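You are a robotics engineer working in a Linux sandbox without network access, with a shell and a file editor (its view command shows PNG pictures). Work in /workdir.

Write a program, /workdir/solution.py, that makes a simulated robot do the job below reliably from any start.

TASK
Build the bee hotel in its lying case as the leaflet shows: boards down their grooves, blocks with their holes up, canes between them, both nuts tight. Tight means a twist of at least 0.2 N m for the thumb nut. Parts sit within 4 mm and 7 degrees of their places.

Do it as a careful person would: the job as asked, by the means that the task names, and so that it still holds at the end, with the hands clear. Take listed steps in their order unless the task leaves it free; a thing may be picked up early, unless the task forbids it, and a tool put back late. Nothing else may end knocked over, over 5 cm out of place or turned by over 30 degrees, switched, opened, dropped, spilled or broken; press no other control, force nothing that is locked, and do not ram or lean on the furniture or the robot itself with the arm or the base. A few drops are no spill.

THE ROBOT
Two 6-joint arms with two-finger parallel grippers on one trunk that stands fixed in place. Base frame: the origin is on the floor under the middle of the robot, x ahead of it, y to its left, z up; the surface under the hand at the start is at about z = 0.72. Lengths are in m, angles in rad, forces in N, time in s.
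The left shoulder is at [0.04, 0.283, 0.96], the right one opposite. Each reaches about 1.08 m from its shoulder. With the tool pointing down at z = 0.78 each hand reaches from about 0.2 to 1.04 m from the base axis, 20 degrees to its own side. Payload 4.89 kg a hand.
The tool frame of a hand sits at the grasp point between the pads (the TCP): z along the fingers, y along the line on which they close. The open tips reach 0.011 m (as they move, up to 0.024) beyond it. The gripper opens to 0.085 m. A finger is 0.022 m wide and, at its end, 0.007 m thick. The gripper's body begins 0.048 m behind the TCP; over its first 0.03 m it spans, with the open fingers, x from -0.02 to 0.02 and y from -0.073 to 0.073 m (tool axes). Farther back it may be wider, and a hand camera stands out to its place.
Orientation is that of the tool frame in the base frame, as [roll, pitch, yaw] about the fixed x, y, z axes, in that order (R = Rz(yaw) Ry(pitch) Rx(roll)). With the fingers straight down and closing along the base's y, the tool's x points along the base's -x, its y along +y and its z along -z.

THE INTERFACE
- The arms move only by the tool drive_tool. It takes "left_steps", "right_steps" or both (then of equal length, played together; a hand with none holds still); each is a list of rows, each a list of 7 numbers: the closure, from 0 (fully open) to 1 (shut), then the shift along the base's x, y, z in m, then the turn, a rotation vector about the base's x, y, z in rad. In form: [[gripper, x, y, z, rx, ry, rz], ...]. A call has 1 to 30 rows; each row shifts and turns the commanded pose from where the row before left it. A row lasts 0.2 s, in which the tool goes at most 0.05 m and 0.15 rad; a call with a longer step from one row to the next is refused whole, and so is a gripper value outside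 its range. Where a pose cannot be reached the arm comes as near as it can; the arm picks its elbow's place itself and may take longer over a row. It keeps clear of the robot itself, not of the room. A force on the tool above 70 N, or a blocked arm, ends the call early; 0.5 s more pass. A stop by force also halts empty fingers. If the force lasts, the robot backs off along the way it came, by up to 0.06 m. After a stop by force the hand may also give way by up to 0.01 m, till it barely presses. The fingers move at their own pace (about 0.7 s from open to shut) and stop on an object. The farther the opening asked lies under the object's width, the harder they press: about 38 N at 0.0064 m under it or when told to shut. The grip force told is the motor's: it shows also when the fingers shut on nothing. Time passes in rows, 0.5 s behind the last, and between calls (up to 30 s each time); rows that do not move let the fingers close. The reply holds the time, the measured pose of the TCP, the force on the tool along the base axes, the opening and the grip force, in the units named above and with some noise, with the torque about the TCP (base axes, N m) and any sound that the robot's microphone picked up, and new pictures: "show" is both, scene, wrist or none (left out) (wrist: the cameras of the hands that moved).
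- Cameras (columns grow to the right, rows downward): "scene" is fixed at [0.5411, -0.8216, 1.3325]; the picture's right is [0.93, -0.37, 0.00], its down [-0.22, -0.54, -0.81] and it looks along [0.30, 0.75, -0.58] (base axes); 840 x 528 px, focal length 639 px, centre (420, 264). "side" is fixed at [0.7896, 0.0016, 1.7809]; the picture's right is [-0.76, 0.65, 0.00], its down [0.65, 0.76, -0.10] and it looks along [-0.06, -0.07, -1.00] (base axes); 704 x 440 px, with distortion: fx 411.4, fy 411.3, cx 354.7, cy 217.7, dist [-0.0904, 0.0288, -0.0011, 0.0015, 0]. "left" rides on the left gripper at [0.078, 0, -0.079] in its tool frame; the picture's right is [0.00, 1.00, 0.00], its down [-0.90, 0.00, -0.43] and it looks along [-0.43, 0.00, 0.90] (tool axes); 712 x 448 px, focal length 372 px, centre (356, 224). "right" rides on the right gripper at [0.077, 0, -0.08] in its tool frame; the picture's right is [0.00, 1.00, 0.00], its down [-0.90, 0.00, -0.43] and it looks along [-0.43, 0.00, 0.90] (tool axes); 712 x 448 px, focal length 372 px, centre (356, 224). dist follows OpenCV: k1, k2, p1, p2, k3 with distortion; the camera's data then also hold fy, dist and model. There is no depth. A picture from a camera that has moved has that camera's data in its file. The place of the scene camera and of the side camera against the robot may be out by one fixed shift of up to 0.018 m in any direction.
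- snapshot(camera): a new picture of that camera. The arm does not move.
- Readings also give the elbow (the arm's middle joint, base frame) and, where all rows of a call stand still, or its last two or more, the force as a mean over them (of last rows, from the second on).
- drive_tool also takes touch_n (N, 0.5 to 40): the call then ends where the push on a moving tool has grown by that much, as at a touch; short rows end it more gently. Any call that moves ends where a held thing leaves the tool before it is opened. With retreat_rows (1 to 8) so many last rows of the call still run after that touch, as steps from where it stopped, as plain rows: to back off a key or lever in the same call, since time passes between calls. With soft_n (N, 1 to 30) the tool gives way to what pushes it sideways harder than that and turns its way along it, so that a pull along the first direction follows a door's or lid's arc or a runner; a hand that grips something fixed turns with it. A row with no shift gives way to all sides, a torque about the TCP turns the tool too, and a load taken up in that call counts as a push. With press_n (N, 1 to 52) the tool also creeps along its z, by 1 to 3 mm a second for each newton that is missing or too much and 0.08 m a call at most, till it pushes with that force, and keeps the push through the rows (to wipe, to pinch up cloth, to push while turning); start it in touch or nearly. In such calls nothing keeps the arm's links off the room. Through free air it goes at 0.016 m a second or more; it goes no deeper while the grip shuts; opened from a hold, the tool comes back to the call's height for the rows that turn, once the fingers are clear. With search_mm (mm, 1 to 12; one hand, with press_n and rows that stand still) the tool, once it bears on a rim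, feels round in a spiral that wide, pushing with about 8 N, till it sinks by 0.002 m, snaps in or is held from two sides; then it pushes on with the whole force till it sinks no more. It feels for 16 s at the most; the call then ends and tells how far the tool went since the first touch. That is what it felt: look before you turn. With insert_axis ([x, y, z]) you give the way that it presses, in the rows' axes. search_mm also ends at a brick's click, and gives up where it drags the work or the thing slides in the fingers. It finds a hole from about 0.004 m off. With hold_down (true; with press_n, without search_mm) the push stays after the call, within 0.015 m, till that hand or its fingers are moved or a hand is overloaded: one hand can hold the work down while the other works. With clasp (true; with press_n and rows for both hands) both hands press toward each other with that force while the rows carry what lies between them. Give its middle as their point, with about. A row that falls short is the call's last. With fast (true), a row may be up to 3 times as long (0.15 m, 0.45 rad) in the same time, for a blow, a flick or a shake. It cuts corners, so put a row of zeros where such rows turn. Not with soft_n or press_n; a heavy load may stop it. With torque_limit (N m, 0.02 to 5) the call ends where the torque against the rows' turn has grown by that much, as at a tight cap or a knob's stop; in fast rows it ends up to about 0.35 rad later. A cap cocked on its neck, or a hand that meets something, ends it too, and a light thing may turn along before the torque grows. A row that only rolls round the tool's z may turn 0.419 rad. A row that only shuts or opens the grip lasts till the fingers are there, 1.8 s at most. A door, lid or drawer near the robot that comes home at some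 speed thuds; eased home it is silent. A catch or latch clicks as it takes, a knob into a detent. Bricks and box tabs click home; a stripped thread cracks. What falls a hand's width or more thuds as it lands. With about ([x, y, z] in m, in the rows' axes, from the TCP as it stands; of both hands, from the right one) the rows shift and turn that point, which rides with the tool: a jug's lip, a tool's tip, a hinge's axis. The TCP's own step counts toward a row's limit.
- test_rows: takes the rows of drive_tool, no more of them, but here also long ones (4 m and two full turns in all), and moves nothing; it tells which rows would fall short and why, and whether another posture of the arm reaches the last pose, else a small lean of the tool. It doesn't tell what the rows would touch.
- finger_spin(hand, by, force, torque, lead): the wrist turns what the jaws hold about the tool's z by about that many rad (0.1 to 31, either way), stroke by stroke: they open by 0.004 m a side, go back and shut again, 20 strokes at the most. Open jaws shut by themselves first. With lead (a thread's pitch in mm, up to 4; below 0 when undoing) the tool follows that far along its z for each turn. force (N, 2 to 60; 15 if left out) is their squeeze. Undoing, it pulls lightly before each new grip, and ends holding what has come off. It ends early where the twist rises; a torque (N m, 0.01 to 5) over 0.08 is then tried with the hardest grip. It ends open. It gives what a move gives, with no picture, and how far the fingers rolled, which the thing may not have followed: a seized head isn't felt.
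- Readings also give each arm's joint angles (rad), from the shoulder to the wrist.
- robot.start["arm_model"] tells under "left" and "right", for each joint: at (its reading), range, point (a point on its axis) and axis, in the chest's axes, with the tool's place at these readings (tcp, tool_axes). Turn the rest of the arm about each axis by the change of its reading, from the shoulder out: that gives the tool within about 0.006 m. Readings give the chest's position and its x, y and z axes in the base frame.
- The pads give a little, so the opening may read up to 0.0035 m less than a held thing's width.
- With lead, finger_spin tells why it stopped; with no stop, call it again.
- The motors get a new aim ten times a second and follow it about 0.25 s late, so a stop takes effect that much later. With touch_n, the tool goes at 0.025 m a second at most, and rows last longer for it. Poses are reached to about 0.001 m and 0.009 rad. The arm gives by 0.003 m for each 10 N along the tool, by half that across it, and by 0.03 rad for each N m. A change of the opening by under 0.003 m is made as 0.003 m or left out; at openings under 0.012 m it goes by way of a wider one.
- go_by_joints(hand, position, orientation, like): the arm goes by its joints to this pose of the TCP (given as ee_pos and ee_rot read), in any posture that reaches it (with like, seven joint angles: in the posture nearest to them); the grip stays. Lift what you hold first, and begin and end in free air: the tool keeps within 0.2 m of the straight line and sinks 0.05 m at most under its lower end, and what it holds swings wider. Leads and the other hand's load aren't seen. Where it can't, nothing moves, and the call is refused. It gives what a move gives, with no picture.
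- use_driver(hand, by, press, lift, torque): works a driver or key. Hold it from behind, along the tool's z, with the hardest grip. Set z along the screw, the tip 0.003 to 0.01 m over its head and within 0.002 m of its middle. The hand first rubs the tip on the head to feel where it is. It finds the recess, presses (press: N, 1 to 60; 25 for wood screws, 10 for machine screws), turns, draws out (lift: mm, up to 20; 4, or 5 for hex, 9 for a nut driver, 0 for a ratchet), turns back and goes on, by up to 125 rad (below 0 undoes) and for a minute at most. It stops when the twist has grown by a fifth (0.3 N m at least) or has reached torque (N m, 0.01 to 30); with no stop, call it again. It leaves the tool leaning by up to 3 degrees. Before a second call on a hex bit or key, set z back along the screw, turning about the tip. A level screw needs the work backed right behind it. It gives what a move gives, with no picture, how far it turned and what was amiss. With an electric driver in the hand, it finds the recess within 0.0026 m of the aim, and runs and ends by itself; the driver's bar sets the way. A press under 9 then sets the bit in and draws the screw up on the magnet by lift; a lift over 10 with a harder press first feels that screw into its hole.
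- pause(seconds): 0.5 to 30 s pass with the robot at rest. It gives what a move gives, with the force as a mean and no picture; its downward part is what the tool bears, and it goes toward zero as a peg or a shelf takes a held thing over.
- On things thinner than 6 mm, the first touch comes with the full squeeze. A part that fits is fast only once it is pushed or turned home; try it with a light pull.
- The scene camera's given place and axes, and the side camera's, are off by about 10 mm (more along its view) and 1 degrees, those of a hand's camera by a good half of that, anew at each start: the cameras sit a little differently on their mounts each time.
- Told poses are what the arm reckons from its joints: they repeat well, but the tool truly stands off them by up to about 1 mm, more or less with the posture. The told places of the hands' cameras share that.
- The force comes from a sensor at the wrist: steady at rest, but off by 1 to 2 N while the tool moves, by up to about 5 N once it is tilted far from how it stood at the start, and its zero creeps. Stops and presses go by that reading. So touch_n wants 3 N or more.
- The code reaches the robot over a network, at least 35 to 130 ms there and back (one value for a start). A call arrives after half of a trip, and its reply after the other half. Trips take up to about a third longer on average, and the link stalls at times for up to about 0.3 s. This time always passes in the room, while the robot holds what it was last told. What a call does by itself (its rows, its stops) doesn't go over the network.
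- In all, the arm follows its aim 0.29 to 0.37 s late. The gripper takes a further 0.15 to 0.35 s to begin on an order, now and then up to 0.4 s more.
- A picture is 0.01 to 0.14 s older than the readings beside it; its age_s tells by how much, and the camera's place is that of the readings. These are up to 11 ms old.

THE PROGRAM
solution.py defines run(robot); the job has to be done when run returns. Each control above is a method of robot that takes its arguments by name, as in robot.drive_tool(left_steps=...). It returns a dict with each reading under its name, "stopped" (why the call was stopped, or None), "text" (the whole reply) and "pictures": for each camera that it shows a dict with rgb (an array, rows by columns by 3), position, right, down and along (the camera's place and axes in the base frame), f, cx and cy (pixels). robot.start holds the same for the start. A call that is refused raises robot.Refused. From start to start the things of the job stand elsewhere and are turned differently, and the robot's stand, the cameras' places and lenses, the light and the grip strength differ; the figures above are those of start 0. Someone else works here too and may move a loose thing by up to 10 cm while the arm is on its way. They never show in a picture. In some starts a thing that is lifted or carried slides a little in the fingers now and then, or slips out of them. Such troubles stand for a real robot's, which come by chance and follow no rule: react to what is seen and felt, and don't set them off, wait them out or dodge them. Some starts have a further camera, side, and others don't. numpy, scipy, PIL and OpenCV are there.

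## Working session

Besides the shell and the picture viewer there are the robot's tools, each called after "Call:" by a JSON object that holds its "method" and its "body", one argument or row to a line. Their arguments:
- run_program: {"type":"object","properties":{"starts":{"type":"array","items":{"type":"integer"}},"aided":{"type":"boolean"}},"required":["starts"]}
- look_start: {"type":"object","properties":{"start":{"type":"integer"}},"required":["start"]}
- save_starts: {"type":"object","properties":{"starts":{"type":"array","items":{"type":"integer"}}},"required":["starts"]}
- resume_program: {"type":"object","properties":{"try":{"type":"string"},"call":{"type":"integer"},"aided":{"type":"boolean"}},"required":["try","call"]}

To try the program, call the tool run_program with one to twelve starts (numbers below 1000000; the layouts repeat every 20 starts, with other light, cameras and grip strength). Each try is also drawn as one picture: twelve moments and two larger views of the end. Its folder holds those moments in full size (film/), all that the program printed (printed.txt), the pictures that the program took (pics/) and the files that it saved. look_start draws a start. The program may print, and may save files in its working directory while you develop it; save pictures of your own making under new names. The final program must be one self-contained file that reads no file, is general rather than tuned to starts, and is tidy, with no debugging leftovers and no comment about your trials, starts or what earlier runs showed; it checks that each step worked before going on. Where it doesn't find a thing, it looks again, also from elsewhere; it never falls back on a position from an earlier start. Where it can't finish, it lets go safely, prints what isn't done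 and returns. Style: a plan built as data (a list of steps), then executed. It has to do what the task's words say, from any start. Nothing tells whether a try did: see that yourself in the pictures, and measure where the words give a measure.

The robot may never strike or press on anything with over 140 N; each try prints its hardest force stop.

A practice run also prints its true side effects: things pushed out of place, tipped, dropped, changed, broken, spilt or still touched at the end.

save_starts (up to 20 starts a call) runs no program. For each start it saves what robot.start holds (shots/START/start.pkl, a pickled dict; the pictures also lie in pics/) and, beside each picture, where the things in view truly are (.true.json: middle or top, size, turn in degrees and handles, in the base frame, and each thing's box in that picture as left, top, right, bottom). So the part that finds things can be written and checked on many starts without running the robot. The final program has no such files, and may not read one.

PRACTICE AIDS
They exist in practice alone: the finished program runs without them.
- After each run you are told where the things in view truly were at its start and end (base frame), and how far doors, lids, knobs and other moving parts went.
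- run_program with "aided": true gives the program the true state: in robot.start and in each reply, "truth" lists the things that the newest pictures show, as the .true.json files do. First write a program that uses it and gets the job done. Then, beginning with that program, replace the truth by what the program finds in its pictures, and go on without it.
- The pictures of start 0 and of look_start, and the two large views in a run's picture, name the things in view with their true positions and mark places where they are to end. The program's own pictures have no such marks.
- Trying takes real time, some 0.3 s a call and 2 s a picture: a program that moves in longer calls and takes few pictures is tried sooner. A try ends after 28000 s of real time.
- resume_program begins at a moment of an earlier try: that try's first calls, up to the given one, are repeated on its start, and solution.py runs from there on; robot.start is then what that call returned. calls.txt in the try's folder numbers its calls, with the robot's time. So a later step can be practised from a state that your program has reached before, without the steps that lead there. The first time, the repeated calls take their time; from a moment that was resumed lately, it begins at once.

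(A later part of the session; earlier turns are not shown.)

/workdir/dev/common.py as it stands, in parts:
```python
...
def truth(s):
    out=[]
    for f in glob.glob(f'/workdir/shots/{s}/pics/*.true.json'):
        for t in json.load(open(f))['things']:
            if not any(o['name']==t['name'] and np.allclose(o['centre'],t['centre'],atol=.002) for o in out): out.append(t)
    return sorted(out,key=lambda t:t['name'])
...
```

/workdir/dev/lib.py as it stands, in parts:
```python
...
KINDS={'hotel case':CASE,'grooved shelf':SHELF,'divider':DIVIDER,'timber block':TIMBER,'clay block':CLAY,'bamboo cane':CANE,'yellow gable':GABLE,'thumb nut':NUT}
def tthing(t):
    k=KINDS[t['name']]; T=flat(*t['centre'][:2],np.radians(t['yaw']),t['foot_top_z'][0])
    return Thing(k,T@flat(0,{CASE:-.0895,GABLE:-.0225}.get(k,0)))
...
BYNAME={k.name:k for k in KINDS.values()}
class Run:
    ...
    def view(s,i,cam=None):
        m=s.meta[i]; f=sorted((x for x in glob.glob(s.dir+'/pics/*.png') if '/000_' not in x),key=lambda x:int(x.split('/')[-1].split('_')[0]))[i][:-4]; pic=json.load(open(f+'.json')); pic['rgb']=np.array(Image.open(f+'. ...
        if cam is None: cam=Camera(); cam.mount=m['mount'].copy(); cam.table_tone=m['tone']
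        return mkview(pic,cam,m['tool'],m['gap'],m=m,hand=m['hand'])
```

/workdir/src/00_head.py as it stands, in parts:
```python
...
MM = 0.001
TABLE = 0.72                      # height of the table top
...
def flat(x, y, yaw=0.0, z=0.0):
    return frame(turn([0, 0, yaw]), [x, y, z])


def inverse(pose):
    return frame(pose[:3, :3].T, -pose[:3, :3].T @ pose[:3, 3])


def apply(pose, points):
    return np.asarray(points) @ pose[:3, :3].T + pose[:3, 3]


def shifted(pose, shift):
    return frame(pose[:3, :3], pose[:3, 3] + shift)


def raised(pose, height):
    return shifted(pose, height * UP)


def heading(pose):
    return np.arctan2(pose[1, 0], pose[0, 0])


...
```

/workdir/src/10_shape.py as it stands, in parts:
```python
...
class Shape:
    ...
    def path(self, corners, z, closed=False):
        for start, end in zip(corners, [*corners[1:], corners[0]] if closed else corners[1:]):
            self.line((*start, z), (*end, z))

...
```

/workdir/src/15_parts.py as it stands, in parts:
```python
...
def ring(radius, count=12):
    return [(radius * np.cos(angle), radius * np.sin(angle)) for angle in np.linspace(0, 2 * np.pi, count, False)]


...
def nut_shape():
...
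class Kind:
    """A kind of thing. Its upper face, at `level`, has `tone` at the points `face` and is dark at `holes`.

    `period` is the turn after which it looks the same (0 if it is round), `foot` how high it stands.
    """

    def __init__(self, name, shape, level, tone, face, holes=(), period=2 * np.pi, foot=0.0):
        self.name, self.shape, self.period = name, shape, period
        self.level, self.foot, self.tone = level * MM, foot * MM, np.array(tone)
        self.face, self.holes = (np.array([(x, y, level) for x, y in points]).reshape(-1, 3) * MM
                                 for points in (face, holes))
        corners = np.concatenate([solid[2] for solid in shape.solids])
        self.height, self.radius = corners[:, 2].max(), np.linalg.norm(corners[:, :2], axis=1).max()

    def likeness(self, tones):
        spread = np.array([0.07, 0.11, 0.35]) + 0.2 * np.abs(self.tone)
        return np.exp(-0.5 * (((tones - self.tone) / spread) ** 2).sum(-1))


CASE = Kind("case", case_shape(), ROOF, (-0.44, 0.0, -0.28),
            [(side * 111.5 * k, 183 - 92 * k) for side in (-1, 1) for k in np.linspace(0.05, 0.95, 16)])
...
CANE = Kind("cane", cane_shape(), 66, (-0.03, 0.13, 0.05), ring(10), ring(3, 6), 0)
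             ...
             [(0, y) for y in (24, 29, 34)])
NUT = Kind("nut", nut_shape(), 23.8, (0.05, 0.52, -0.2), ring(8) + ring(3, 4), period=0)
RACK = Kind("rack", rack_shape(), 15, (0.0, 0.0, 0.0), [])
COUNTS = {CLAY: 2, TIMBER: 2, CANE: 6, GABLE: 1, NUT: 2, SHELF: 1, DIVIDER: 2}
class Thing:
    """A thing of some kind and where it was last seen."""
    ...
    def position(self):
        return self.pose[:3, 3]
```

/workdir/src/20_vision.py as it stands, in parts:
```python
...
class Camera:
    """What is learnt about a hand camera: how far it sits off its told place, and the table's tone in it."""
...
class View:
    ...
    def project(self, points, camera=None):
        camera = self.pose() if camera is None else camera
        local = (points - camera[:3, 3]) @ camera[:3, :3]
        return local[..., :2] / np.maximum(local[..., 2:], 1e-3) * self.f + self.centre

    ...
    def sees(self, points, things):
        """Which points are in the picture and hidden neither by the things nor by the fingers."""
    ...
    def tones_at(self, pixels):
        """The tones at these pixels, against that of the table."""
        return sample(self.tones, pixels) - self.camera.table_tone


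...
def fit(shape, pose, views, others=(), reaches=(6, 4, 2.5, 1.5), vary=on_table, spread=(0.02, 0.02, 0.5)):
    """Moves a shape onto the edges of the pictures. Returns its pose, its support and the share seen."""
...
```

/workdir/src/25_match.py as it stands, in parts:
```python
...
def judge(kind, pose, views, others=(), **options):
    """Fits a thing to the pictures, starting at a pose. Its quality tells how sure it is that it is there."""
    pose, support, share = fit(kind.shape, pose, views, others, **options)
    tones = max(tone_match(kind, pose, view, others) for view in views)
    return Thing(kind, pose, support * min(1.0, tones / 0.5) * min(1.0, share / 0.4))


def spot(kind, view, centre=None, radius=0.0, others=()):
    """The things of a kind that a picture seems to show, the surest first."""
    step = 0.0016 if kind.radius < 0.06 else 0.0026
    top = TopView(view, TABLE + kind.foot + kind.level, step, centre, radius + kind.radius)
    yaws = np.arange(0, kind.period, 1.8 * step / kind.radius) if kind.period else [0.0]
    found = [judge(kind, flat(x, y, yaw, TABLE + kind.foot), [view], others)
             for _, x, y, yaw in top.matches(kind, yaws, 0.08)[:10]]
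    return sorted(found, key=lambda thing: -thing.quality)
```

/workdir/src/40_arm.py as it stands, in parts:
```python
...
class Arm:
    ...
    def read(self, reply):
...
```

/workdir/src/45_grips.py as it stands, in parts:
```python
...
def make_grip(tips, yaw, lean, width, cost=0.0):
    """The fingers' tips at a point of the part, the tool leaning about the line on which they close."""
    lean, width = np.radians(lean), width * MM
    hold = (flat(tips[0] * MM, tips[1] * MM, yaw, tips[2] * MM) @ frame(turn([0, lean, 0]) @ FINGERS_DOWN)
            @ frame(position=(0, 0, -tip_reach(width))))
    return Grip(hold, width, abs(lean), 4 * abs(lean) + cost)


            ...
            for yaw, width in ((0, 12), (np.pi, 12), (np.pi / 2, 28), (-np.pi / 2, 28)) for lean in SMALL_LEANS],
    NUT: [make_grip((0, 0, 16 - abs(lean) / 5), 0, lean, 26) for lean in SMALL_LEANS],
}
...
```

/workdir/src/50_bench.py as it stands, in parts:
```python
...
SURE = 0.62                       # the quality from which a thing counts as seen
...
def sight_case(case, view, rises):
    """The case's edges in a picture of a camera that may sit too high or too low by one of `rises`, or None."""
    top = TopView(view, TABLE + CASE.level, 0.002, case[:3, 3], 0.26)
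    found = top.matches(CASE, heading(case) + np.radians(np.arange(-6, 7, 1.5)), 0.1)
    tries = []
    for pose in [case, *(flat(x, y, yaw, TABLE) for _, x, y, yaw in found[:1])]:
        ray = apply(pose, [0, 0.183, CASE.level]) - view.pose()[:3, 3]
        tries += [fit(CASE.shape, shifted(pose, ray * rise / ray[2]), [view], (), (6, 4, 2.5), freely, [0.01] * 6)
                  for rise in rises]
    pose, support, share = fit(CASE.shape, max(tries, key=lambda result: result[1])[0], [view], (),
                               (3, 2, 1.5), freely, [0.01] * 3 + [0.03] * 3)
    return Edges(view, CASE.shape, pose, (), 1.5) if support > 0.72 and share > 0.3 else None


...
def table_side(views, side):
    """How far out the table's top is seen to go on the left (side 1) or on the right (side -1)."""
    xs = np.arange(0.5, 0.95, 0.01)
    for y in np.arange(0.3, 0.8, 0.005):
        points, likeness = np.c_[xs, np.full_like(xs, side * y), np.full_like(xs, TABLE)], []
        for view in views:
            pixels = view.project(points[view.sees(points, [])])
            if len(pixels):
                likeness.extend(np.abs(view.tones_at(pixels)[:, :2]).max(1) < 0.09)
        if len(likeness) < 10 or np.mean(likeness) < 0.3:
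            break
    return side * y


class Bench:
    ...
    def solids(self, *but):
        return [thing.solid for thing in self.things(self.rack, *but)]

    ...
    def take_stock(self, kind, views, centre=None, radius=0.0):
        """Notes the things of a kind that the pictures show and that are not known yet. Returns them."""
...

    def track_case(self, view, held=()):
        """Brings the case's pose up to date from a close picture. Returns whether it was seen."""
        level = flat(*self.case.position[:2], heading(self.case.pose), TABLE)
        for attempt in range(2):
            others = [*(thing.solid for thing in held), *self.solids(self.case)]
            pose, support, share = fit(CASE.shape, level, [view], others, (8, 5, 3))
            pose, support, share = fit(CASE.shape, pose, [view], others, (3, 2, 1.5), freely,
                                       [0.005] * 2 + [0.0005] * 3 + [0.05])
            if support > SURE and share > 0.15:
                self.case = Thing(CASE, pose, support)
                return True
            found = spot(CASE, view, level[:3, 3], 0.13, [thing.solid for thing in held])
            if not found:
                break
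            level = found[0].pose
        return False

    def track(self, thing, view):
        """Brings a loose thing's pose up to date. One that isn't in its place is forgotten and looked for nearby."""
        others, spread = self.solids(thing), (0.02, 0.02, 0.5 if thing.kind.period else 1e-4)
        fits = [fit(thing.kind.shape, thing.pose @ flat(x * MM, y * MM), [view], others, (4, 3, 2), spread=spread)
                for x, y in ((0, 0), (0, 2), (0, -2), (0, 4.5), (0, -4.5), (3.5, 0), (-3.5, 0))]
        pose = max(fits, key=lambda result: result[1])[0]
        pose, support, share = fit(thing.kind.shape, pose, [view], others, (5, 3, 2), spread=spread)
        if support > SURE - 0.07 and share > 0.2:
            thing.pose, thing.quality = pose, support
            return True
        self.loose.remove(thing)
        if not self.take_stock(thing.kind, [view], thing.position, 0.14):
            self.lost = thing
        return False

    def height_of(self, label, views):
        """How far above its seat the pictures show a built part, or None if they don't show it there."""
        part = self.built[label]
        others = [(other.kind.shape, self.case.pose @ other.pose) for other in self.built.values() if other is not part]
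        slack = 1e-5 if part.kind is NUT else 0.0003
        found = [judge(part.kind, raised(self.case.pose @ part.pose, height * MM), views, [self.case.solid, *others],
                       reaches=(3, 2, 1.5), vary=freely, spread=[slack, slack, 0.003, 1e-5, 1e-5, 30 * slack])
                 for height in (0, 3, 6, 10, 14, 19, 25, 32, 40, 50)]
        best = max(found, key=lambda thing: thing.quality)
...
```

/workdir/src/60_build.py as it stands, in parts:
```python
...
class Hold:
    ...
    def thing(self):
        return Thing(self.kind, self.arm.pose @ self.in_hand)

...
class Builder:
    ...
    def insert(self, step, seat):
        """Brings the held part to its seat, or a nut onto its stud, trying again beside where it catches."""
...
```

```bash
cd /workdir && cp -r src dev/src_015 && python - <<'EOF'
import re
p='src/15_parts.py'; s=open(p).read()
s=s.replace('''    `period` is the turn after which it looks the same (0 if it is round), `foot` how high it stands.
    """

    def __init__(self, name, shape, level, tone, face, holes=(), period=2 * np.pi, foot=0.0):
        self.name, self.shape, self.period = name, shape, period
        self.level, self.foot, self.tone = level * MM, foot * MM, np.array(tone)
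''','''    `period` is the turn after which it looks the same (0 if it is round), `foot` how high it stands,
    and `gloss` how far its tone goes either way with the light.
    """

    def __init__(self, name, shape, level, tone, face, holes=(), period=2 * np.pi, foot=0.0, gloss=(0, 0, 1e-6)):
        self.name, self.shape, self.period = name, shape, period
        self.level, self.foot, self.tone, self.gloss = level * MM, foot * MM, np.array(tone), np.array(gloss)
''')
s=s.replace('''        spread = np.array([0.07, 0.11, 0.35]) + 0.2 * np.abs(self.tone)
        return np.exp(-0.5 * (((tones - self.tone) / spread) ** 2).sum(-1))
''','''        shine = np.clip((tones - self.tone) @ self.gloss / (self.gloss @ self.gloss), -1, 1)
        spread = np.array([0.07, 0.11, 0.35]) + 0.2 * np.abs(self.tone)
        return np.exp(-0.5 * (((tones - self.tone - shine[..., None] * self.gloss) / spread) ** 2).sum(-1))
''')
s=s.replace('''NUT = Kind("nut", nut_shape(), 23.8, (0.05, 0.52, -0.2), ring(8) + ring(3, 4), period=0)''','''NUT = Kind("nut", nut_shape(), 23.8, (0.08, 0.58, -0.34), ring(8) + ring(3, 4), period=0, gloss=(0.15, 0.26, -0.4))''')
open(p,'w').write(s)
EOF
cat > dev/t10.py <<'EOF'
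# candidate statistics in survey/search views of a run: true vs false
import sys; sys.path.insert(0,'/workdir/dev')
from lib import *
run=sys.argv[1]; names=sys.argv[2].split(',')
for d in sorted(glob.glob(f'/workdir/runs/{run}_start*')):
    s=int(d.split('start')[-1]); R=Run(f'{run}_start{s}'); TR=[tthing(t) for t in truth(s%20) if t['name'] in KINDS]
    last=R.meta[-1]; V=[]
    for i,m in enumerate(R.meta):
        if abs(m['tool'][2,3]-1.0)<.004 and abs(m['tool'][2,2]+1)<1e-3 and m['gap']>.08 and (i<20):
            cam=Camera(); cam.mount=last['cams'][m['hand']][0]; cam.table_tone=last['cams'][m['hand']][1]; V.append(R.view(i,cam))
    case=[m['case'] for m in R.meta if m['case'] is not None][15]
    for n in names:
        k=BYNAME[n]; F=[(t,j) for j,v in enumerate(V) for t in spot(k,v,None,0,[(CASE.shape,case)]) if t.quality>.3]
        G=[]
        for t,j in sorted(F,key=lambda a:-a[0].quality):
            for g in G:
                if np.linalg.norm(g[0].position-t.position)<.006:
                    g[1].setdefault(j,round(t.quality,2)); break
            else: G.append((t,{j:round(t.quality,2)}))
        print(s,len(V),n,' | '.join(f"{'T' if any(x.kind is k and np.linalg.norm(x.position-t.position)<.008 for x in TR) else '?'}({t.position[0]:.2f},{t.position[1]:.2f}) "+','.join(f'{float(x):.2f}'[1:] for x in q.values()) for t,q in G))
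EOF
python dev/t10.py 015 nut
```

```text
200 6 nut ?(0.84,-0.47) .88,.84,.77 | T(0.83,0.30) .84,.80 | ?(1.08,-0.24) .73 | ?(1.12,-0.00) .71 | ?(1.08,-0.21) .69 | ?(0.81,0.07) .68 | ?(0.77,0.06) .68,.56 | ?(1.08,-0.20) .66 | ?(1.09,-0.22) .63 | ?(1.08,-0.23) .62 | ?(0.89,0.07) .59 | ?(0.83,0.06) .57 | ?(0.65,-0.00) .57 | ?(0.82,0.06) .56 | ?(0.82,0.08) .55 | ?(0.86,0.07) .54 | ?(0.78,0.06) .53 | ?(0.64,0.01) .52 | ?(0.74,0.15) .51 | ?(0.75,0.22) .48 | ?(0.64,-0.34) .47 | ?(0.67,-0.35) .44 | ?(0.77,0.22) .43 | ?(0.71,0.15) .43 | ?(0.66,-0.34) .42 | ?(0.65,-0.32) .40 | ?(0.65,-0.33) .40 | ?(0.82,-0.47) .39 | ?(0.72,-0.35) .38 | ?(0.64,-0.35) .38 | ?(0.70,-0.34) .38 | ?(0.74,0.18) .38 | ?(0.72,-0.33) .36 | ?(0.72,0.15) .35 | ?(0.67,-0.34) .34 | ?(0.58,-0.36) .33 | ?(0.58,-0.37) .33 | ?(0.65,-0.30) .32 | ?(0.62,-0.32) .32 | ?(0.71,-0.33) .30 | ?(0.60,-0.35) .30
201 6 nut ?(0.84,-0.53) .86,.81,.75 | T(0.95,0.31) .83 | ?(1.05,-0.14) .69 | ?(0.78,0.07) .68 | ?(1.07,-0.09) .66 | ?(0.76,0.14) .66,.53 | ?(0.86,0.17) .66 | ?(0.87,0.17) .64,.41 | ?(0.70,0.04) .63,.35 | ?(0.77,0.14) .60 | ?(1.06,-0.05) .59 | ?(0.68,0.16) .58,.32 | ?(0.70,0.16) .58 | ?(0.65,-0.40) .57 | ?(0.62,0.03) .57 | ?(0.89,0.17) .57 | ?(0.80,0.07) .56 | ?(1.03,-0.29) .56 | ?(0.71,0.02) .54 | ?(1.03,-0.08) .53 | ?(1.03,-0.28) .53 | ?(0.70,-0.45) .52 | ?(0.63,0.02) .51 | ?(1.03,-0.11) .51 | ?(0.79,0.14) .50 | ?(0.66,-0.40) .47 | ?(0.81,0.06) .47 | ?(0.65,-0.40) .47 | ?(1.07,-0.06) .46 | ?(0.62,-0.34) .41 | ?(0.80,0.17) .41 | ?(0.62,-0.33) .41 | ?(0.63,-0.43) .35 | ?(0.89,0.20) .35 | ?(0.65,-0.38) .34 | ?(0.82,-0.52) .34
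202 6 nut ?(0.80,-0.50) .91,.86 | T(0.76,0.26) .86,.85 | ?(1.02,-0.27) .74 | ?(1.06,-0.07) .73 | ?(1.02,-0.28) .69 | ?(1.01,-0.26) .68 | ?(0.81,0.12) .66 | ?(0.58,0.12) .65 | ?(0.65,0.10) .61 | ?(1.04,-0.12) .61 | ?(0.82,0.04) .61 | ?(0.79,-0.49) .58 | ?(0.53,-0.29) .57,.40 | ?(0.71,0.09) .56,.52 | ?(0.65,0.03) .56 | ?(0.72,0.08) .56 | ?(0.66,0.10) .55 | ?(0.63,0.03) .54 | ?(0.84,0.02) .52 | ?(0.83,0.03) .51 | ?(0.59,0.14) .51 | ?(0.84,0.04) .50 | ?(0.82,0.13) .49 | ?(0.65,0.02) .49 | ?(1.07,-0.04) .48 | ?(0.53,-0.28) .47 | ?(0.53,-0.30) .46 | ?(1.03,-0.06) .43 | ?(0.64,0.11) .42 | ?(0.78,-0.48) .41 | ?(0.50,-0.36) .41 | ?(0.71,0.10) .41 | ?(0.56,-0.23) .38 | ?(0.71,0.07) .38 | ?(0.78,-0.49) .38 | ?(0.86,0.01) .36 | ?(0.50,-0.34) .34 | ?(0.55,-0.27) .34 | ?(0.76,-0.37) .33 | ?(0.49,-0.28) .33 | ?(0.79,-0.30) .30
203 6 nut ?(0.76,-0.47) .88,.87,.85 | T(0.82,0.32) .85,.81 | ?(0.98,-0.02) .74 | ?(0.98,-0.07) .73 | ?(0.96,-0.08) .73 | ?(0.95,-0.22) .70,.68 | ?(0.96,-0.24) .70 | ?(0.96,-0.20) .69 | ?(1.10,-0.22) .69 | ?(1.11,-0.19) .68 | ?(1.12,-0.19) .67 | ?(0.95,-0.24) .66 | ?(1.11,-0.20) .66 | ?(0.72,0.09) .65,.64 | ?(0.58,0.12) .65 | ?(1.11,-0.22) .63 | ?(0.67,0.24) .61 | ?(0.70,0.13) .57,.45 | ?(0.59,-0.33) .57 | ?(0.68,0.24) .56 | ?(0.68,0.25) .56 | ?(0.74,0.08) .55 | ?(0.64,0.07) .54 | ?(0.64,0.09) .52 | ?(0.73,0.20) .51 | ?(0.72,0.13) .48 | ?(0.61,-0.34) .48 | ?(0.58,-0.40) .47 | ?(0.59,0.13) .47 | ?(0.61,-0.32) .46 | ?(0.58,-0.33) .42,.39 | ?(0.72,0.07) .42 | ?(0.59,-0.34) .42 | ?(0.56,-0.27) .41 | ?(0.72,0.10) .41 | ?(0.57,-0.31) .37 | ?(0.56,-0.26) .36 | ?(0.93,-0.25) .35 | ?(0.58,-0.39) .35,.32 | ?(0.75,-0.27) .31 | ?(0.77,-0.29) .31
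204 6 nut ?(0.73,-0.45) .85,.84,.81 | T(0.77,0.24) .81,.79,.78 | ?(0.76,0.09) .70,.44 | ?(1.07,-0.12) .69 | ?(1.04,-0.33) .67,.57 | ?(1.04,-0.31) .66 | ?(1.06,-0.34) .61 | ?(0.61,0.08) .58,.42 | ?(0.65,0.15) .56 | ?(1.07,-0.10) .55 | ?(0.77,-0.01) .55,.42 | ?(0.69,-0.01) .55,.41 | ?(1.05,-0.31) .55 | ?(0.70,0.10) .55 | ?(0.77,0.00) .54 | ?(0.71,-0.52) .53 | ?(0.69,0.09) .53 | ?(0.69,0.01) .49 | ?(0.64,-0.55) .48 | ?(0.71,0.09) .48 | ?(0.61,0.10) .47 | ?(0.71,-0.02) .47 | ?(0.69,-0.00) .44 | ?(1.02,-0.33) .44 | ?(0.65,-0.56) .44 | ?(0.70,-0.52) .44 | ?(0.78,0.08) .42 | ?(0.71,0.11) .42 | ?(0.76,0.10) .41 | ?(0.57,-0.56) .40 | ?(0.66,0.18) .39 | ?(0.69,0.10) .38 | ?(0.61,-0.56) .37 | ?(0.69,-0.53) .36 | ?(0.69,-0.50) .36 | ?(0.60,0.08) .35 | ?(0.75,0.22) .32 | ?(0.66,-0.57) .32 | ?(0.78,-0.48) .32 | ?(0.69,-0.51) .31 | ?(0.68,-0.54) .30
205 6 nut T(0.70,0.34) .84,.80 | ?(0.71,-0.50) .80,.78,.74 | ?(0.78,0.17) .61,.46 | ?(0.58,0.15) .59 | ?(1.02,-0.23) .59 | ?(1.02,-0.16) .56 | ?(1.03,-0.19) .56 | ?(0.76,0.27) .56,.45 | ?(0.65,-0.31) .54 | ?(1.02,-0.21) .54 | ?(1.02,-0.15) .53 | ?(0.69,0.13) .51 | ?(1.01,-0.16) .49 | ?(0.70,0.15) .49 | ?(0.70,0.21) .48 | ?(0.56,-0.34) .48 | ?(0.79,0.29) .48 | ?(0.58,0.03) .48 | ?(0.63,-0.34) .46 | ?(0.71,-0.36) .46 | ?(0.68,0.14) .45 | ?(0.69,0.13) .45,.40 | ?(0.63,-0.33) .44 | ?(0.68,0.21) .44 | ?(0.79,0.16) .40 | ?(0.69,0.21) .36 | ?(0.67,-0.34) .35 | ?(0.69,-0.33) .33 | ?(0.69,-0.36) .33 | ?(1.00,-0.19) .33 | ?(0.66,-0.36) .32 | ?(1.00,-0.21) .32 | ?(0.56,-0.33) .32 | ?(0.80,-0.33) .32 | ?(0.62,-0.31) .32 | ?(0.58,-0.34) .32 | ?(0.70,-0.35) .31
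206 6 nut T(0.76,0.31) .86,.85 | ?(0.88,-0.42) .84,.83,.80 | ?(1.01,-0.19) .72 | ?(0.60,0.25) .68 | ?(1.01,-0.21) .66 | ?(1.04,-0.01) .66 | ?(1.01,-0.24) .64 | ?(1.03,-0.23) .64 | ?(1.01,-0.03) .60 | ?(0.70,0.24) .58 | ?(0.65,0.22) .57 | ?(0.77,0.14) .56 | ?(0.72,0.24) .54 | ?(0.64,-0.29) .54 | ?(0.68,0.12) .52 | ?(0.66,0.13) .51 | ?(0.67,0.13) .51 | ?(0.65,-0.29) .49 | ?(0.65,-0.28) .49 | ?(0.62,0.02) .48 | ?(0.60,0.02) .47 | ?(0.86,-0.42) .46 | ?(0.78,0.16) .44 | ?(0.64,-0.30) .43 | ?(0.60,0.01) .42 | ?(0.71,-0.26) .41 | ?(0.61,0.01) .41 | ?(0.60,-0.35) .39 | ?(0.80,0.14) .39 | ?(0.60,-0.34) .38 | ?(0.69,-0.24) .38 | ?(0.70,-0.24) .38 | ?(0.76,0.14) .36 | ?(0.61,-0.28) .34 | ?(0.63,-0.25) .33 | ?(0.61,-0.29) .33 | ?(0.69,-0.26) .32 | ?(0.61,-0.31) .32 | ?(0.85,0.12) .31
207 6 nut ?(0.86,-0.47) .89,.85,.84 | T(0.74,0.27) .86,.84 | ?(1.08,-0.13) .78 | ?(1.11,0.01) .74 | ?(1.09,-0.16) .73 | ?(1.11,0.02) .72 | ?(1.09,-0.17) .70 | ?(1.09,-0.14) .69 | ?(1.10,-0.16) .67 | ?(0.84,0.08) .67,.62 | ?(0.67,0.08) .63 | ?(0.76,0.09) .63,.54 | ?(0.86,0.09) .58 | ?(0.59,-0.30) .58,.46 | ?(0.85,0.07) .55 | ?(0.76,0.22) .55 | ?(0.67,0.08) .54,.47 | ?(1.09,-0.18) .54 | ?(1.11,0.03) .53 | ?(0.58,-0.29) .53 | ?(0.88,0.06) .52 | ?(0.85,0.08) .51 | ?(0.68,0.07) .51 | ?(0.66,0.00) .50 | ?(0.77,0.10) .49 | ?(0.65,0.01) .48 | ?(0.84,-0.47) .48 | ?(0.78,0.08) .47 | ?(0.75,0.22) .47 | ?(0.67,0.02) .46 | ?(0.52,-0.28) .46 | ?(0.52,-0.30) .41 | ?(0.73,0.16) .39 | ?(0.53,-0.30) .36 | ?(0.65,-0.28) .35 | ?(0.56,-0.29) .35 | ?(0.57,-0.33) .33 | ?(0.60,-0.33) .32 | ?(0.62,-0.30) .32 | ?(0.60,-0.32) .31 | ?(0.85,-0.39) .31
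208 6 nut ?(0.74,-0.50) .83,.82,.76 | T(0.69,0.30) .83,.81 | ?(1.04,0.19) .69 | ?(1.02,0.13) .67 | ?(1.04,0.14) .67 | ?(0.98,-0.03) .62 | ?(0.61,0.24) .60 | ?(0.67,0.16) .59 | ?(0.97,-0.08) .58 | ?(1.04,0.16) .58 | ?(0.76,0.22) .57,.49 | ?(0.69,0.10) .57 | ?(0.61,0.08) .56 | ?(0.75,0.14) .56 | ?(0.69,0.16) .55 | ?(1.00,0.13) .53 | ?(0.68,0.10) .52 | ?(0.70,-0.32) .51,.46 | ?(0.70,-0.31) .50,.46 | ?(0.77,0.14) .49 | ?(0.69,-0.31) .49 | ?(0.67,0.16) .48 | ?(0.67,-0.38) .48 | ?(0.68,0.11) .47 | ?(0.70,-0.30) .45,.32 | ?(0.71,-0.24) .44 | ?(0.69,-0.25) .44 | ?(0.69,0.12) .44 | ?(0.70,-0.24) .44 | ?(0.77,0.17) .41 | ?(0.68,-0.34) .40 | ?(0.69,-0.29) .40 | ?(0.70,-0.26) .39 | ?(0.70,-0.32) .38 | ?(0.68,-0.35) .38 | ?(0.67,-0.37) .36 | ?(0.72,-0.48) .36 | ?(0.68,-0.37) .35 | ?(0.71,-0.25) .34 | ?(0.73,-0.33) .33 | ?(0.73,-0.31) .32 | ?(0.73,-0.34) .31 | ?(0.72,-0.34) .31
209 6 nut T(0.69,0.25) .84,.79 | ?(0.86,-0.56) .83,.81 | ?(1.03,-0.18) .72 | ?(1.04,-0.21) .71 | ?(0.76,0.08) .69 | ?(1.01,-0.37) .69 | ?(1.05,-0.17) .67 | ?(0.71,0.06) .66,.48 | ?(1.02,-0.35) .66 | ?(1.05,-0.15) .66 | ?(1.02,-0.34) .62 | ?(0.79,0.07) .60 | ?(0.67,0.05) .59 | ?(0.66,-0.47) .58 | ?(0.74,0.01) .58,.52 | ?(0.77,0.06) .57 | ?(1.02,-0.18) .56 | ?(0.67,-0.48) .55,.47 | ?(0.68,-0.00) .53 | ?(0.67,0.03) .53 | ?(0.60,-0.01) .51,.47 | ?(0.72,0.05) .51 | ?(0.65,0.07) .49 | ?(0.66,-0.48) .48 | ?(0.77,0.09) .47 | ?(0.60,-0.02) .46 | ?(0.68,-0.49) .43 | ?(0.69,-0.49) .42 | ?(0.71,-0.50) .41 | ?(0.63,-0.54) .41 | ?(0.67,-0.42) .40 | ?(1.02,-0.20) .40 | ?(0.64,-0.52) .40 | ?(0.67,-0.41) .40 | ?(0.65,-0.53) .38 | ?(0.68,-0.43) .38 | ?(0.69,0.23) .37 | ?(0.84,-0.55) .37 | ?(1.02,-0.16) .37 | ?(0.70,-0.48) .36 | ?(0.70,-0.50) .34 | ?(0.74,0.04) .32 | ?(0.71,-0.48) .31 | ?(0.70,-0.46) .30
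210 6 nut ?(0.75,-0.49) .86,.84,.80 | T(0.85,0.38) .83 | ?(1.00,-0.21) .72 | ?(1.01,-0.22) .71 | ?(1.06,-0.01) .70 | ?(1.00,-0.18) .69 | ?(1.00,-0.20) .67 | ?(0.64,0.17) .62 | ?(0.99,-0.24) .62 | ?(0.63,0.17) .59 | ?(0.72,0.24) .58,.53 | ?(0.73,0.24) .57 | ?(0.78,0.25) .57 | ?(0.66,-0.33) .56,.50 | ?(0.68,0.10) .55 | ?(0.81,0.26) .53 | ?(0.89,0.04) .53 | ?(0.69,0.10) .53 | ?(0.69,-0.33) .50 | ?(0.89,0.05) .50 | ?(0.79,0.26) .50 | ?(0.76,0.13) .49,.48 | ?(0.78,0.12) .49 | ?(0.72,-0.30) .48 | ?(0.65,-0.34) .48 | ?(0.66,-0.34) .48 | ?(0.71,-0.32) .48 | ?(0.74,-0.47) .46 | ?(0.65,-0.32) .44 | ?(0.87,0.05) .44 | ?(0.70,0.11) .41 | ?(0.60,-0.38) .41 | ?(0.75,0.13) .41 | ?(0.63,-0.31) .39 | ?(0.70,-0.33) .38 | ?(0.60,-0.37) .37 | ?(0.66,-0.31) .37 | ?(0.70,-0.31) .36 | ?(0.71,-0.31) .36,.33 | ?(0.61,-0.35) .35 | ?(0.63,-0.32) .35 | ?(0.87,0.03) .33 | ?(0.73,-0.32) .32
211 6 nut ?(0.93,-0.39) .84,.84 | T(0.74,0.32) .82 | ?(1.05,0.02) .79 | ?(1.03,-0.22) .74 | ?(0.82,0.21) .72 | ?(1.03,-0.20) .71 | ?(0.82,0.15) .69,.52 | ?(0.77,0.20) .66 | ?(0.66,0.16) .64 | ?(1.03,-0.17) .62 | ?(0.67,0.16) .62 | ?(0.75,0.12) .61,.58,.39 | ?(1.05,-0.17) .60 | ?(1.04,-0.15) .60,.56 | ?(1.05,-0.14) .59 | ?(0.61,0.04) .58 | ?(0.86,0.15) .58 | ?(0.84,0.15) .55 | ?(0.62,0.03) .53 | ?(1.03,-0.13) .51 | ?(0.75,0.13) .47 | ?(0.63,0.05) .46 | ?(0.56,-0.22) .44 | ?(0.86,0.25) .43 | ?(0.73,0.12) .43 | ?(0.57,-0.13) .41 | ?(0.75,0.11) .41 | ?(0.84,0.18) .41 | ?(0.55,-0.22) .40 | ?(0.69,0.18) .39 | ?(0.56,-0.21) .39 | ?(0.77,0.12) .38 | ?(0.57,-0.24) .38 | ?(0.57,-0.15) .36 | ?(0.54,-0.24) .35 | ?(0.59,-0.21) .34 | ?(0.52,-0.27) .34 | ?(1.01,-0.20) .33 | ?(0.80,-0.34) .32 | ?(1.01,-0.18) .32 | ?(0.57,-0.16) .31
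```

```bash
cd /workdir && sed -i 's/(0.08, 0.58, -0.34), ring(8) + ring(3, 4), period=0, gloss=(0.15, 0.26, -0.4))/(0.135, 0.66, -0.47), ring(8) + ring(3, 4), period=0, gloss=(0.085, 0.14, -0.27))/' src/15_parts.py && python - <<'EOF'
p='dev/t10.py'; s=open(p).read()
s=s.replace("for t,q in G))","for t,q in G[:COUNTS[k]+2]))").replace("({t.position[0]:.2f},{t.position[1]:.2f}) ","{t.position[0]:.2f} ")
open(p,'w').write(s)
EOF
python dev/t10.py 015 nut; python dev/t10.py 015 cane,gable,divider | awk 'NR%4==1' | cut -c1-200
```

```text
200 6 nut ?0.84 .88,.84,.77 | T0.83 .84,.80 | ?1.08 .73 | ?0.76 .69,.56
201 6 nut ?0.84 .86,.81,.75 | T0.95 .83 | ?1.05 .72 | ?0.78 .68
202 6 nut ?0.80 .91,.86 | T0.76 .85,.85 | ?1.01 .74 | ?1.02 .74
203 6 nut ?0.76 .87,.86,.85 | T0.82 .85,.81 | ?0.98 .73 | ?0.96 .73
204 6 nut ?0.73 .85,.84,.81 | T0.77 .81,.79,.78 | ?1.07 .70 | ?1.04 .67,.57
205 6 nut T0.70 .80,.52 | ?0.71 .80,.74,.74 | ?1.02 .66 | ?0.78 .61,.46
206 6 nut T0.76 .86,.85 | ?0.88 .84,.83,.80 | ?1.01 .72 | ?0.60 .68
207 6 nut ?0.86 .89,.85,.84 | T0.74 .86,.84 | ?1.09 .79 | ?1.08 .78
208 6 nut ?0.74 .83,.82,.76 | T0.69 .81 | ?1.04 .69 | ?1.02 .67
209 6 nut ?0.86 .83,.81 | T0.69 .83,.79 | ?1.04 .71 | ?1.03 .71
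210 6 nut ?0.75 .86,.84,.82 | T0.85 .83 | ?1.00 .74 | ?1.00 .72
211 6 nut ?0.93 .84,.84 | ?1.05 .79 | ?1.03 .74 | ?0.82 .72
200 6 cane T0.77 .85,.83,.77 | T0.75 .84,.84,.78 | T0.72 .84,.82,.80 | T0.85 .83,.79,.77 | T0.81 .83,.81,.75 | T0.64 .78,.78
201 6 gable T0.66 .88,.84 | ?0.62 .40 | ?0.62 .36
202 6 divider T0.88 .91,.85 | T0.87 .90,.87,.85 | ?0.87 .76 | ?0.92 .64,.52
204 6 cane T0.61 .82,.80 | T0.70 .81,.79,.76,.75 | T0.76 .80,.79,.75 | T0.69 .78,.74,.64 | T0.65 .77,.71 | T0.77 .76,.75
205 6 gable T0.64 .85,.84 | ?0.63 .47 | ?0.65 .44
206 6 divider T0.84 .89,.85 | T0.85 .84,.84 | ?0.85 .73 | ?0.71 .67
208 6 cane T0.68 .82,.72,.63 | T0.75 .82,.70,.65 | T0.76 .81,.73,.72 | T0.68 .78,.75,.70 | T0.61 .77,.65 | T0.61 .62
209 6 gable T0.67 .92,.90 | ?0.70 .32 | ?0.69 .31
210 6 divider T0.85 .92,.88,.81 | T0.85 .86,.85 | ?0.90 .70,.62 | ?0.79 .70
```

```bash
cd /workdir && sed -i 's/(0.135, 0.66, -0.47), ring(8) + ring(3, 4), period=0, gloss=(0.085, 0.14, -0.27))/(0.08, 0.58, -0.34), ring(8) + ring(3, 4), period=0, gloss=(0.15, 0.26, -0.4))/' src/15_parts.py && cat > /tmp/a.py <<'EOF'
import sys; sys.path.insert(0,'/workdir/dev')
from lib import *
def bare(t,v,others):
    P=apply(t.pose,np.c_[ring(t.kind.radius+.012,24),np.zeros(24)]); P=P[v.sees(P,[t.solid,*others])]
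    if not len(P): return -1,0
    T=v.tones_at(v.project(P)); return (np.abs(T[:,:2]).max(1)<.09).mean(),np.median(T,0)
for s in range(200,212):
    R=Run(f'015_start{s}'); last=R.meta[-1]; V=[]
    for i,m in enumerate(R.meta):
        if abs(m['tool'][2,3]-1.0)<.004 and abs(m['tool'][2,2]+1)<1e-3 and m['gap']>.08 and (i<20):
            cam=Camera(); cam.mount=last['cams'][m['hand']][0]; cam.table_tone=last['cams'][m['hand']][1]; V.append(R.view(i,cam))
    case=[m['case'] for m in R.meta if m['case'] is not None][15]; O=[(CASE.shape,case)]
    F=sorted([(t,v) for v in V for t in spot(NUT,v,None,0,O) if t.quality>.6],key=lambda a:-a[0].quality)
    lf=[bare(t,v,O) for t,v in F if t.position[0]>.97]; tr=[bare(t,v,O)[0] for t,v in F if t.position[0]<.96 and t.quality>.76]
    print(s,'true',np.round(tr,1),'leaflet',np.round([x[0] for x in lf],1),np.median([x[1] for x in lf],0) if lf else '')
EOF
python /tmp/a.py
```

```text
200 true [1.  1.  1.  0.9 0.9] leaflet [0.2 0.  0.  0.1 0.1 0.1] [ 0.102  0.109 -0.538]
201 true [0.9 1.  1. ] leaflet [0.2 0. ] [ 0.09   0.078 -0.672]
202 true [0.9 1.  1.  1. ] leaflet [0.2 0.2 0.1 0.2 0. ] [ 0.067  0.081 -0.649]
203 true [1. 1. 1. 1. 1.] leaflet [0.  0.3 0.5 0.6 0.4 0.4 0.5] [-0.013 -0.074 -0.162]
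204 true [1.  0.9 0.9 1.  1.  1. ] leaflet [0.  0.1 0.2 0.2] [ 0.028  0.103 -0.481]
205 true [1.  1.  0.9 1. ] leaflet [] 
206 true [1.  1.  1.  0.9 0.8] leaflet [0.2 0.1 0.1 0.4 0.1 0. ] [ 0.041  0.053 -0.492]
207 true [1. 1. 1. 1. 1.] leaflet [0.2 0.2 0.  0.2 0.  0.2 0.1] [ 0.119  0.107 -0.683]
208 true [1. 1. 1. 1.] leaflet [0.  0.  0.1 0.1] [ 0.054  0.063 -0.473]
209 true [1.  1.  0.8 1. ] leaflet [0.  0.  0.1 0.  0.  0.  0.1] [ 0.115  0.12  -0.554]
210 true [1. 1. 1. 1.] leaflet [0.  0.1 0.1 0.1 0.2 0.2] [ 0.081  0.097 -0.558]
211 true [0.6 0.9 1. ] leaflet [0.1 0.  0.  0.2] [ 0.098  0.068 -0.421]
```

```bash
cd /workdir && python - <<'EOF'
def sub(p,a,b):
    s=open(p).read(); assert s.count(a)==1,(p,a,s.count(a)); open(p,'w').write(s.replace(a,b))
# vision
open('src/20_vision.py','a').write('''def best_fit(shape, poses, *how, **options):
    """The best supported of the fits that begin at these poses."""
    return max((fit(shape, pose, *how, **options) for pose in poses), key=lambda result: result[1])


''')
sub('src/25_match.py','''def spot(kind, view,''','''def is_table(tones):
    return np.abs(tones[..., :2]).max(-1) < 0.09


def stands_free(thing, view, others):
    """How sure it is, by the table that shows around it, that a thing isn't a drawing or a part of another."""
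    points = np.c_[ring(thing.kind.radius + 0.012, 24), np.zeros(24)] + [*thing.position[:2], TABLE]
    points = points[view.sees(points, [thing.solid, *others])]
    return min(1.0, 0.4 + 1.5 * is_table(view.tones_at(view.project(points))).mean()) if len(points) > 3 else 1.0


def spot(kind, view,''')
sub('src/25_match.py','''    return sorted(found, key=lambda thing: -thing.quality)
''','''    for thing in found:
        thing.quality *= stands_free(thing, view, others)
    return sorted(found, key=lambda thing: -thing.quality)
''')
# bench
sub('src/50_bench.py','likeness.extend(np.abs(view.tones_at(pixels)[:, :2]).max(1) < 0.09)','likeness.extend(is_table(view.tones_at(pixels)))')
sub('src/50_bench.py','''    tries = []
    for pose in [case, *(flat(x, y, yaw, TABLE) for _, x, y, yaw in found[:1])]:
        ray = apply(pose, [0, 0.183, CASE.level]) - view.pose()[:3, 3]
        tries += [fit(CASE.shape, shifted(pose, ray * rise / ray[2]), [view], (), (6, 4, 2.5), freely, [0.01] * 6)
                  for rise in rises]
    pose, support, share = fit(CASE.shape, max(tries, key=lambda result: result[1])[0], [view], (),
                               (3, 2, 1.5), freely, [0.01] * 3 + [0.03] * 3)
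''','''    starts = []
    for pose in [case, *(flat(x, y, yaw, TABLE) for _, x, y, yaw in found[:1])]:
        ray = apply(pose, [0, 0.183, CASE.level]) - view.pose()[:3, 3]
        starts += [shifted(pose, ray * rise / ray[2]) for rise in rises]
    pose = best_fit(CASE.shape, starts, [view], (), (6, 4, 2.5), freely, [0.01] * 6)[0]
    pose, support, share = fit(CASE.shape, pose, [view], (), (3, 2, 1.5), freely, [0.01] * 3 + [0.03] * 3)
''')
s=open('src/50_bench.py').read(); i=s.index('    def track_case('); 
s=s[:i]+'''    def track_case(self, view, held=()):
        """Brings the case's pose up to date from a close picture. Returns whether it was seen."""
        known = flat(*self.case.position[:2], heading(self.case.pose), TABLE)
        held = [thing.solid for thing in held]

        def starts():
            yield [known]
            yield [known @ flat(x * MM + 0.09 * yaw, y * MM, yaw) for x in (-8, -4, 0, 4, 8) for y in (-8, -4, 0, 4, 8)
                   for yaw in (-0.05, 0, 0.05)]
            yield [known, *(thing.pose for thing in spot(CASE, view, known[:3, 3], 0.13, held)[:3])]

        others = held + self.solids(self.case)
        for poses in starts():
            pose = best_fit(CASE.shape, poses, [view], others, (8, 5, 3))[0]
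            pose, support, share = fit(CASE.shape, pose, [view], others, (3, 2, 1.5), freely,
                                       [0.005] * 2 + [0.0005] * 3 + [0.05])
            if support > SURE and share > 0.15:
                self.case = Thing(CASE, pose, support)
                return True
        self.case.quality = 0.0
        return False

    def track(self, thing, view):
        """Brings a loose thing's pose up to date. One that isn't in its place is forgotten and looked for nearby."""
        others, spread = self.solids(thing), (0.02, 0.02, 0.5 if thing.kind.period else 1e-4)
        starts = [thing.pose @ flat(x * MM, y * MM)
                  for x, y in ((0, 0), (0, 2), (0, -2), (0, 4.5), (0, -4.5), (3.5, 0), (-3.5, 0))]
        pose = best_fit(thing.kind.shape, starts, [view], others, (4, 3, 2), spread=spread)[0]
        pose, support, share = fit(thing.kind.shape, pose, [view], others, (5, 3, 2), spread=spread)
        if support > SURE - 0.07 and share > 0.2:
            thing.pose, thing.quality = pose, support
            return True
        self.loose.remove(thing)
        if not self.take_stock(thing.kind, [view], thing.position, 0.14):
            self.lost = thing
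        return False

    def height_of(self, label, views):
        """How far above its seat the pictures show a built part, or None if they don't show it there."""
        part = self.built[label]
        seat = self.case.pose @ part.pose
        others = [(other.kind.shape, self.case.pose @ other.pose) for other in self.built.values() if other is not part]
        slack = {NUT: 1e-5, CANE: 0.0006}.get(part.kind, 0.0003)
        found = [judge(part.kind, raised(seat, height * MM), views, [self.case.solid, *others],
                       reaches=(3, 2, 1.5), vary=freely, spread=[slack, slack, 0.003, 1e-5, 1e-5, 30 * slack])
                 for height in (0, 3, 6, 10, 14, 19, 25, 32, 40, 50)]
        best = max(found, key=lambda thing: thing.quality)
        self.dev = [round(thing.quality, 2) for thing in found], (inverse(seat) @ best.pose)
        return (inverse(seat) @ best.pose)[2, 3] if best.quality > 0.2 else None


'''
open('src/50_bench.py','w').write(s)
sub('src/45_grips.py','make_grip((0, 0, 16 - abs(lean) / 5), 0, lean, 26)','make_grip((0, 0, 11 + abs(lean) / 8), 0, lean, 26)')
EOF
tail -c 300 src/20_vision.py; python dev/t10.py 015 nut | cut -c1-120;  python dev/t10.py 015 "cane,gable,divider,clay block,timber block,grooved shelf" 2>&1| tail -3 | cut -c1-200
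```

```text
 shares) / max(shares.sum(), 1e-6)
    return vary(pose, x), support, shares.max()


def best_fit(shape, poses, *how, **options):
    """The best supported of the fits that begin at these poses."""
    return max((fit(shape, pose, *how, **options) for pose in poses), key=lambda result: result[1])


200 6 nut ?0.84 .88,.84,.77 | T0.83 .84,.80 | ?0.81 .68 | ?0.77 .68,.56
201 6 nut ?0.84 .86,.81,.75 | T0.95 .83 | ?0.78 .68 | ?0.76 .66,.53
202 6 nut ?0.80 .91,.86 | T0.76 .86,.85 | ?0.81 .66 | ?0.58 .65
203 6 nut ?0.76 .88,.87,.85 | T0.82 .85,.81 | ?1.10 .69 | ?1.11 .68
204 6 nut ?0.73 .85,.84,.81 | T0.77 .81,.79,.78 | ?0.76 .70,.44 | ?0.61 .58,.42
205 6 nut T0.70 .84,.80 | ?0.71 .80,.78,.74 | ?0.78 .61,.46 | ?0.58 .59
206 6 nut T0.76 .86,.85 | ?0.88 .84,.83,.80 | ?0.60 .68 | ?1.01 .60
207 6 nut ?0.86 .89,.85,.84 | T0.74 .86,.84 | ?0.84 .67,.62 | ?0.67 .63
208 6 nut ?0.74 .83,.82,.76 | T0.69 .83,.81 | ?0.61 .60 | ?0.67 .59
209 6 nut T0.69 .84,.79 | ?0.86 .83,.81 | ?0.76 .69 | ?0.71 .66,.48
210 6 nut ?0.75 .86,.84,.80 | T0.85 .83 | ?0.64 .62 | ?0.63 .59
211 6 nut ?0.93 .84,.84 | T0.74 .82 | ?0.82 .72 | ?0.82 .69,.52
    k=BYNAME[n]; F=[(t,j) for j,v in enumerate(V) for t in spot(k,v,None,0,[(CASE.shape,case)]) if t.quality>.3]
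      ~~~~~~^^^
KeyError: 'grooved shelf'
```

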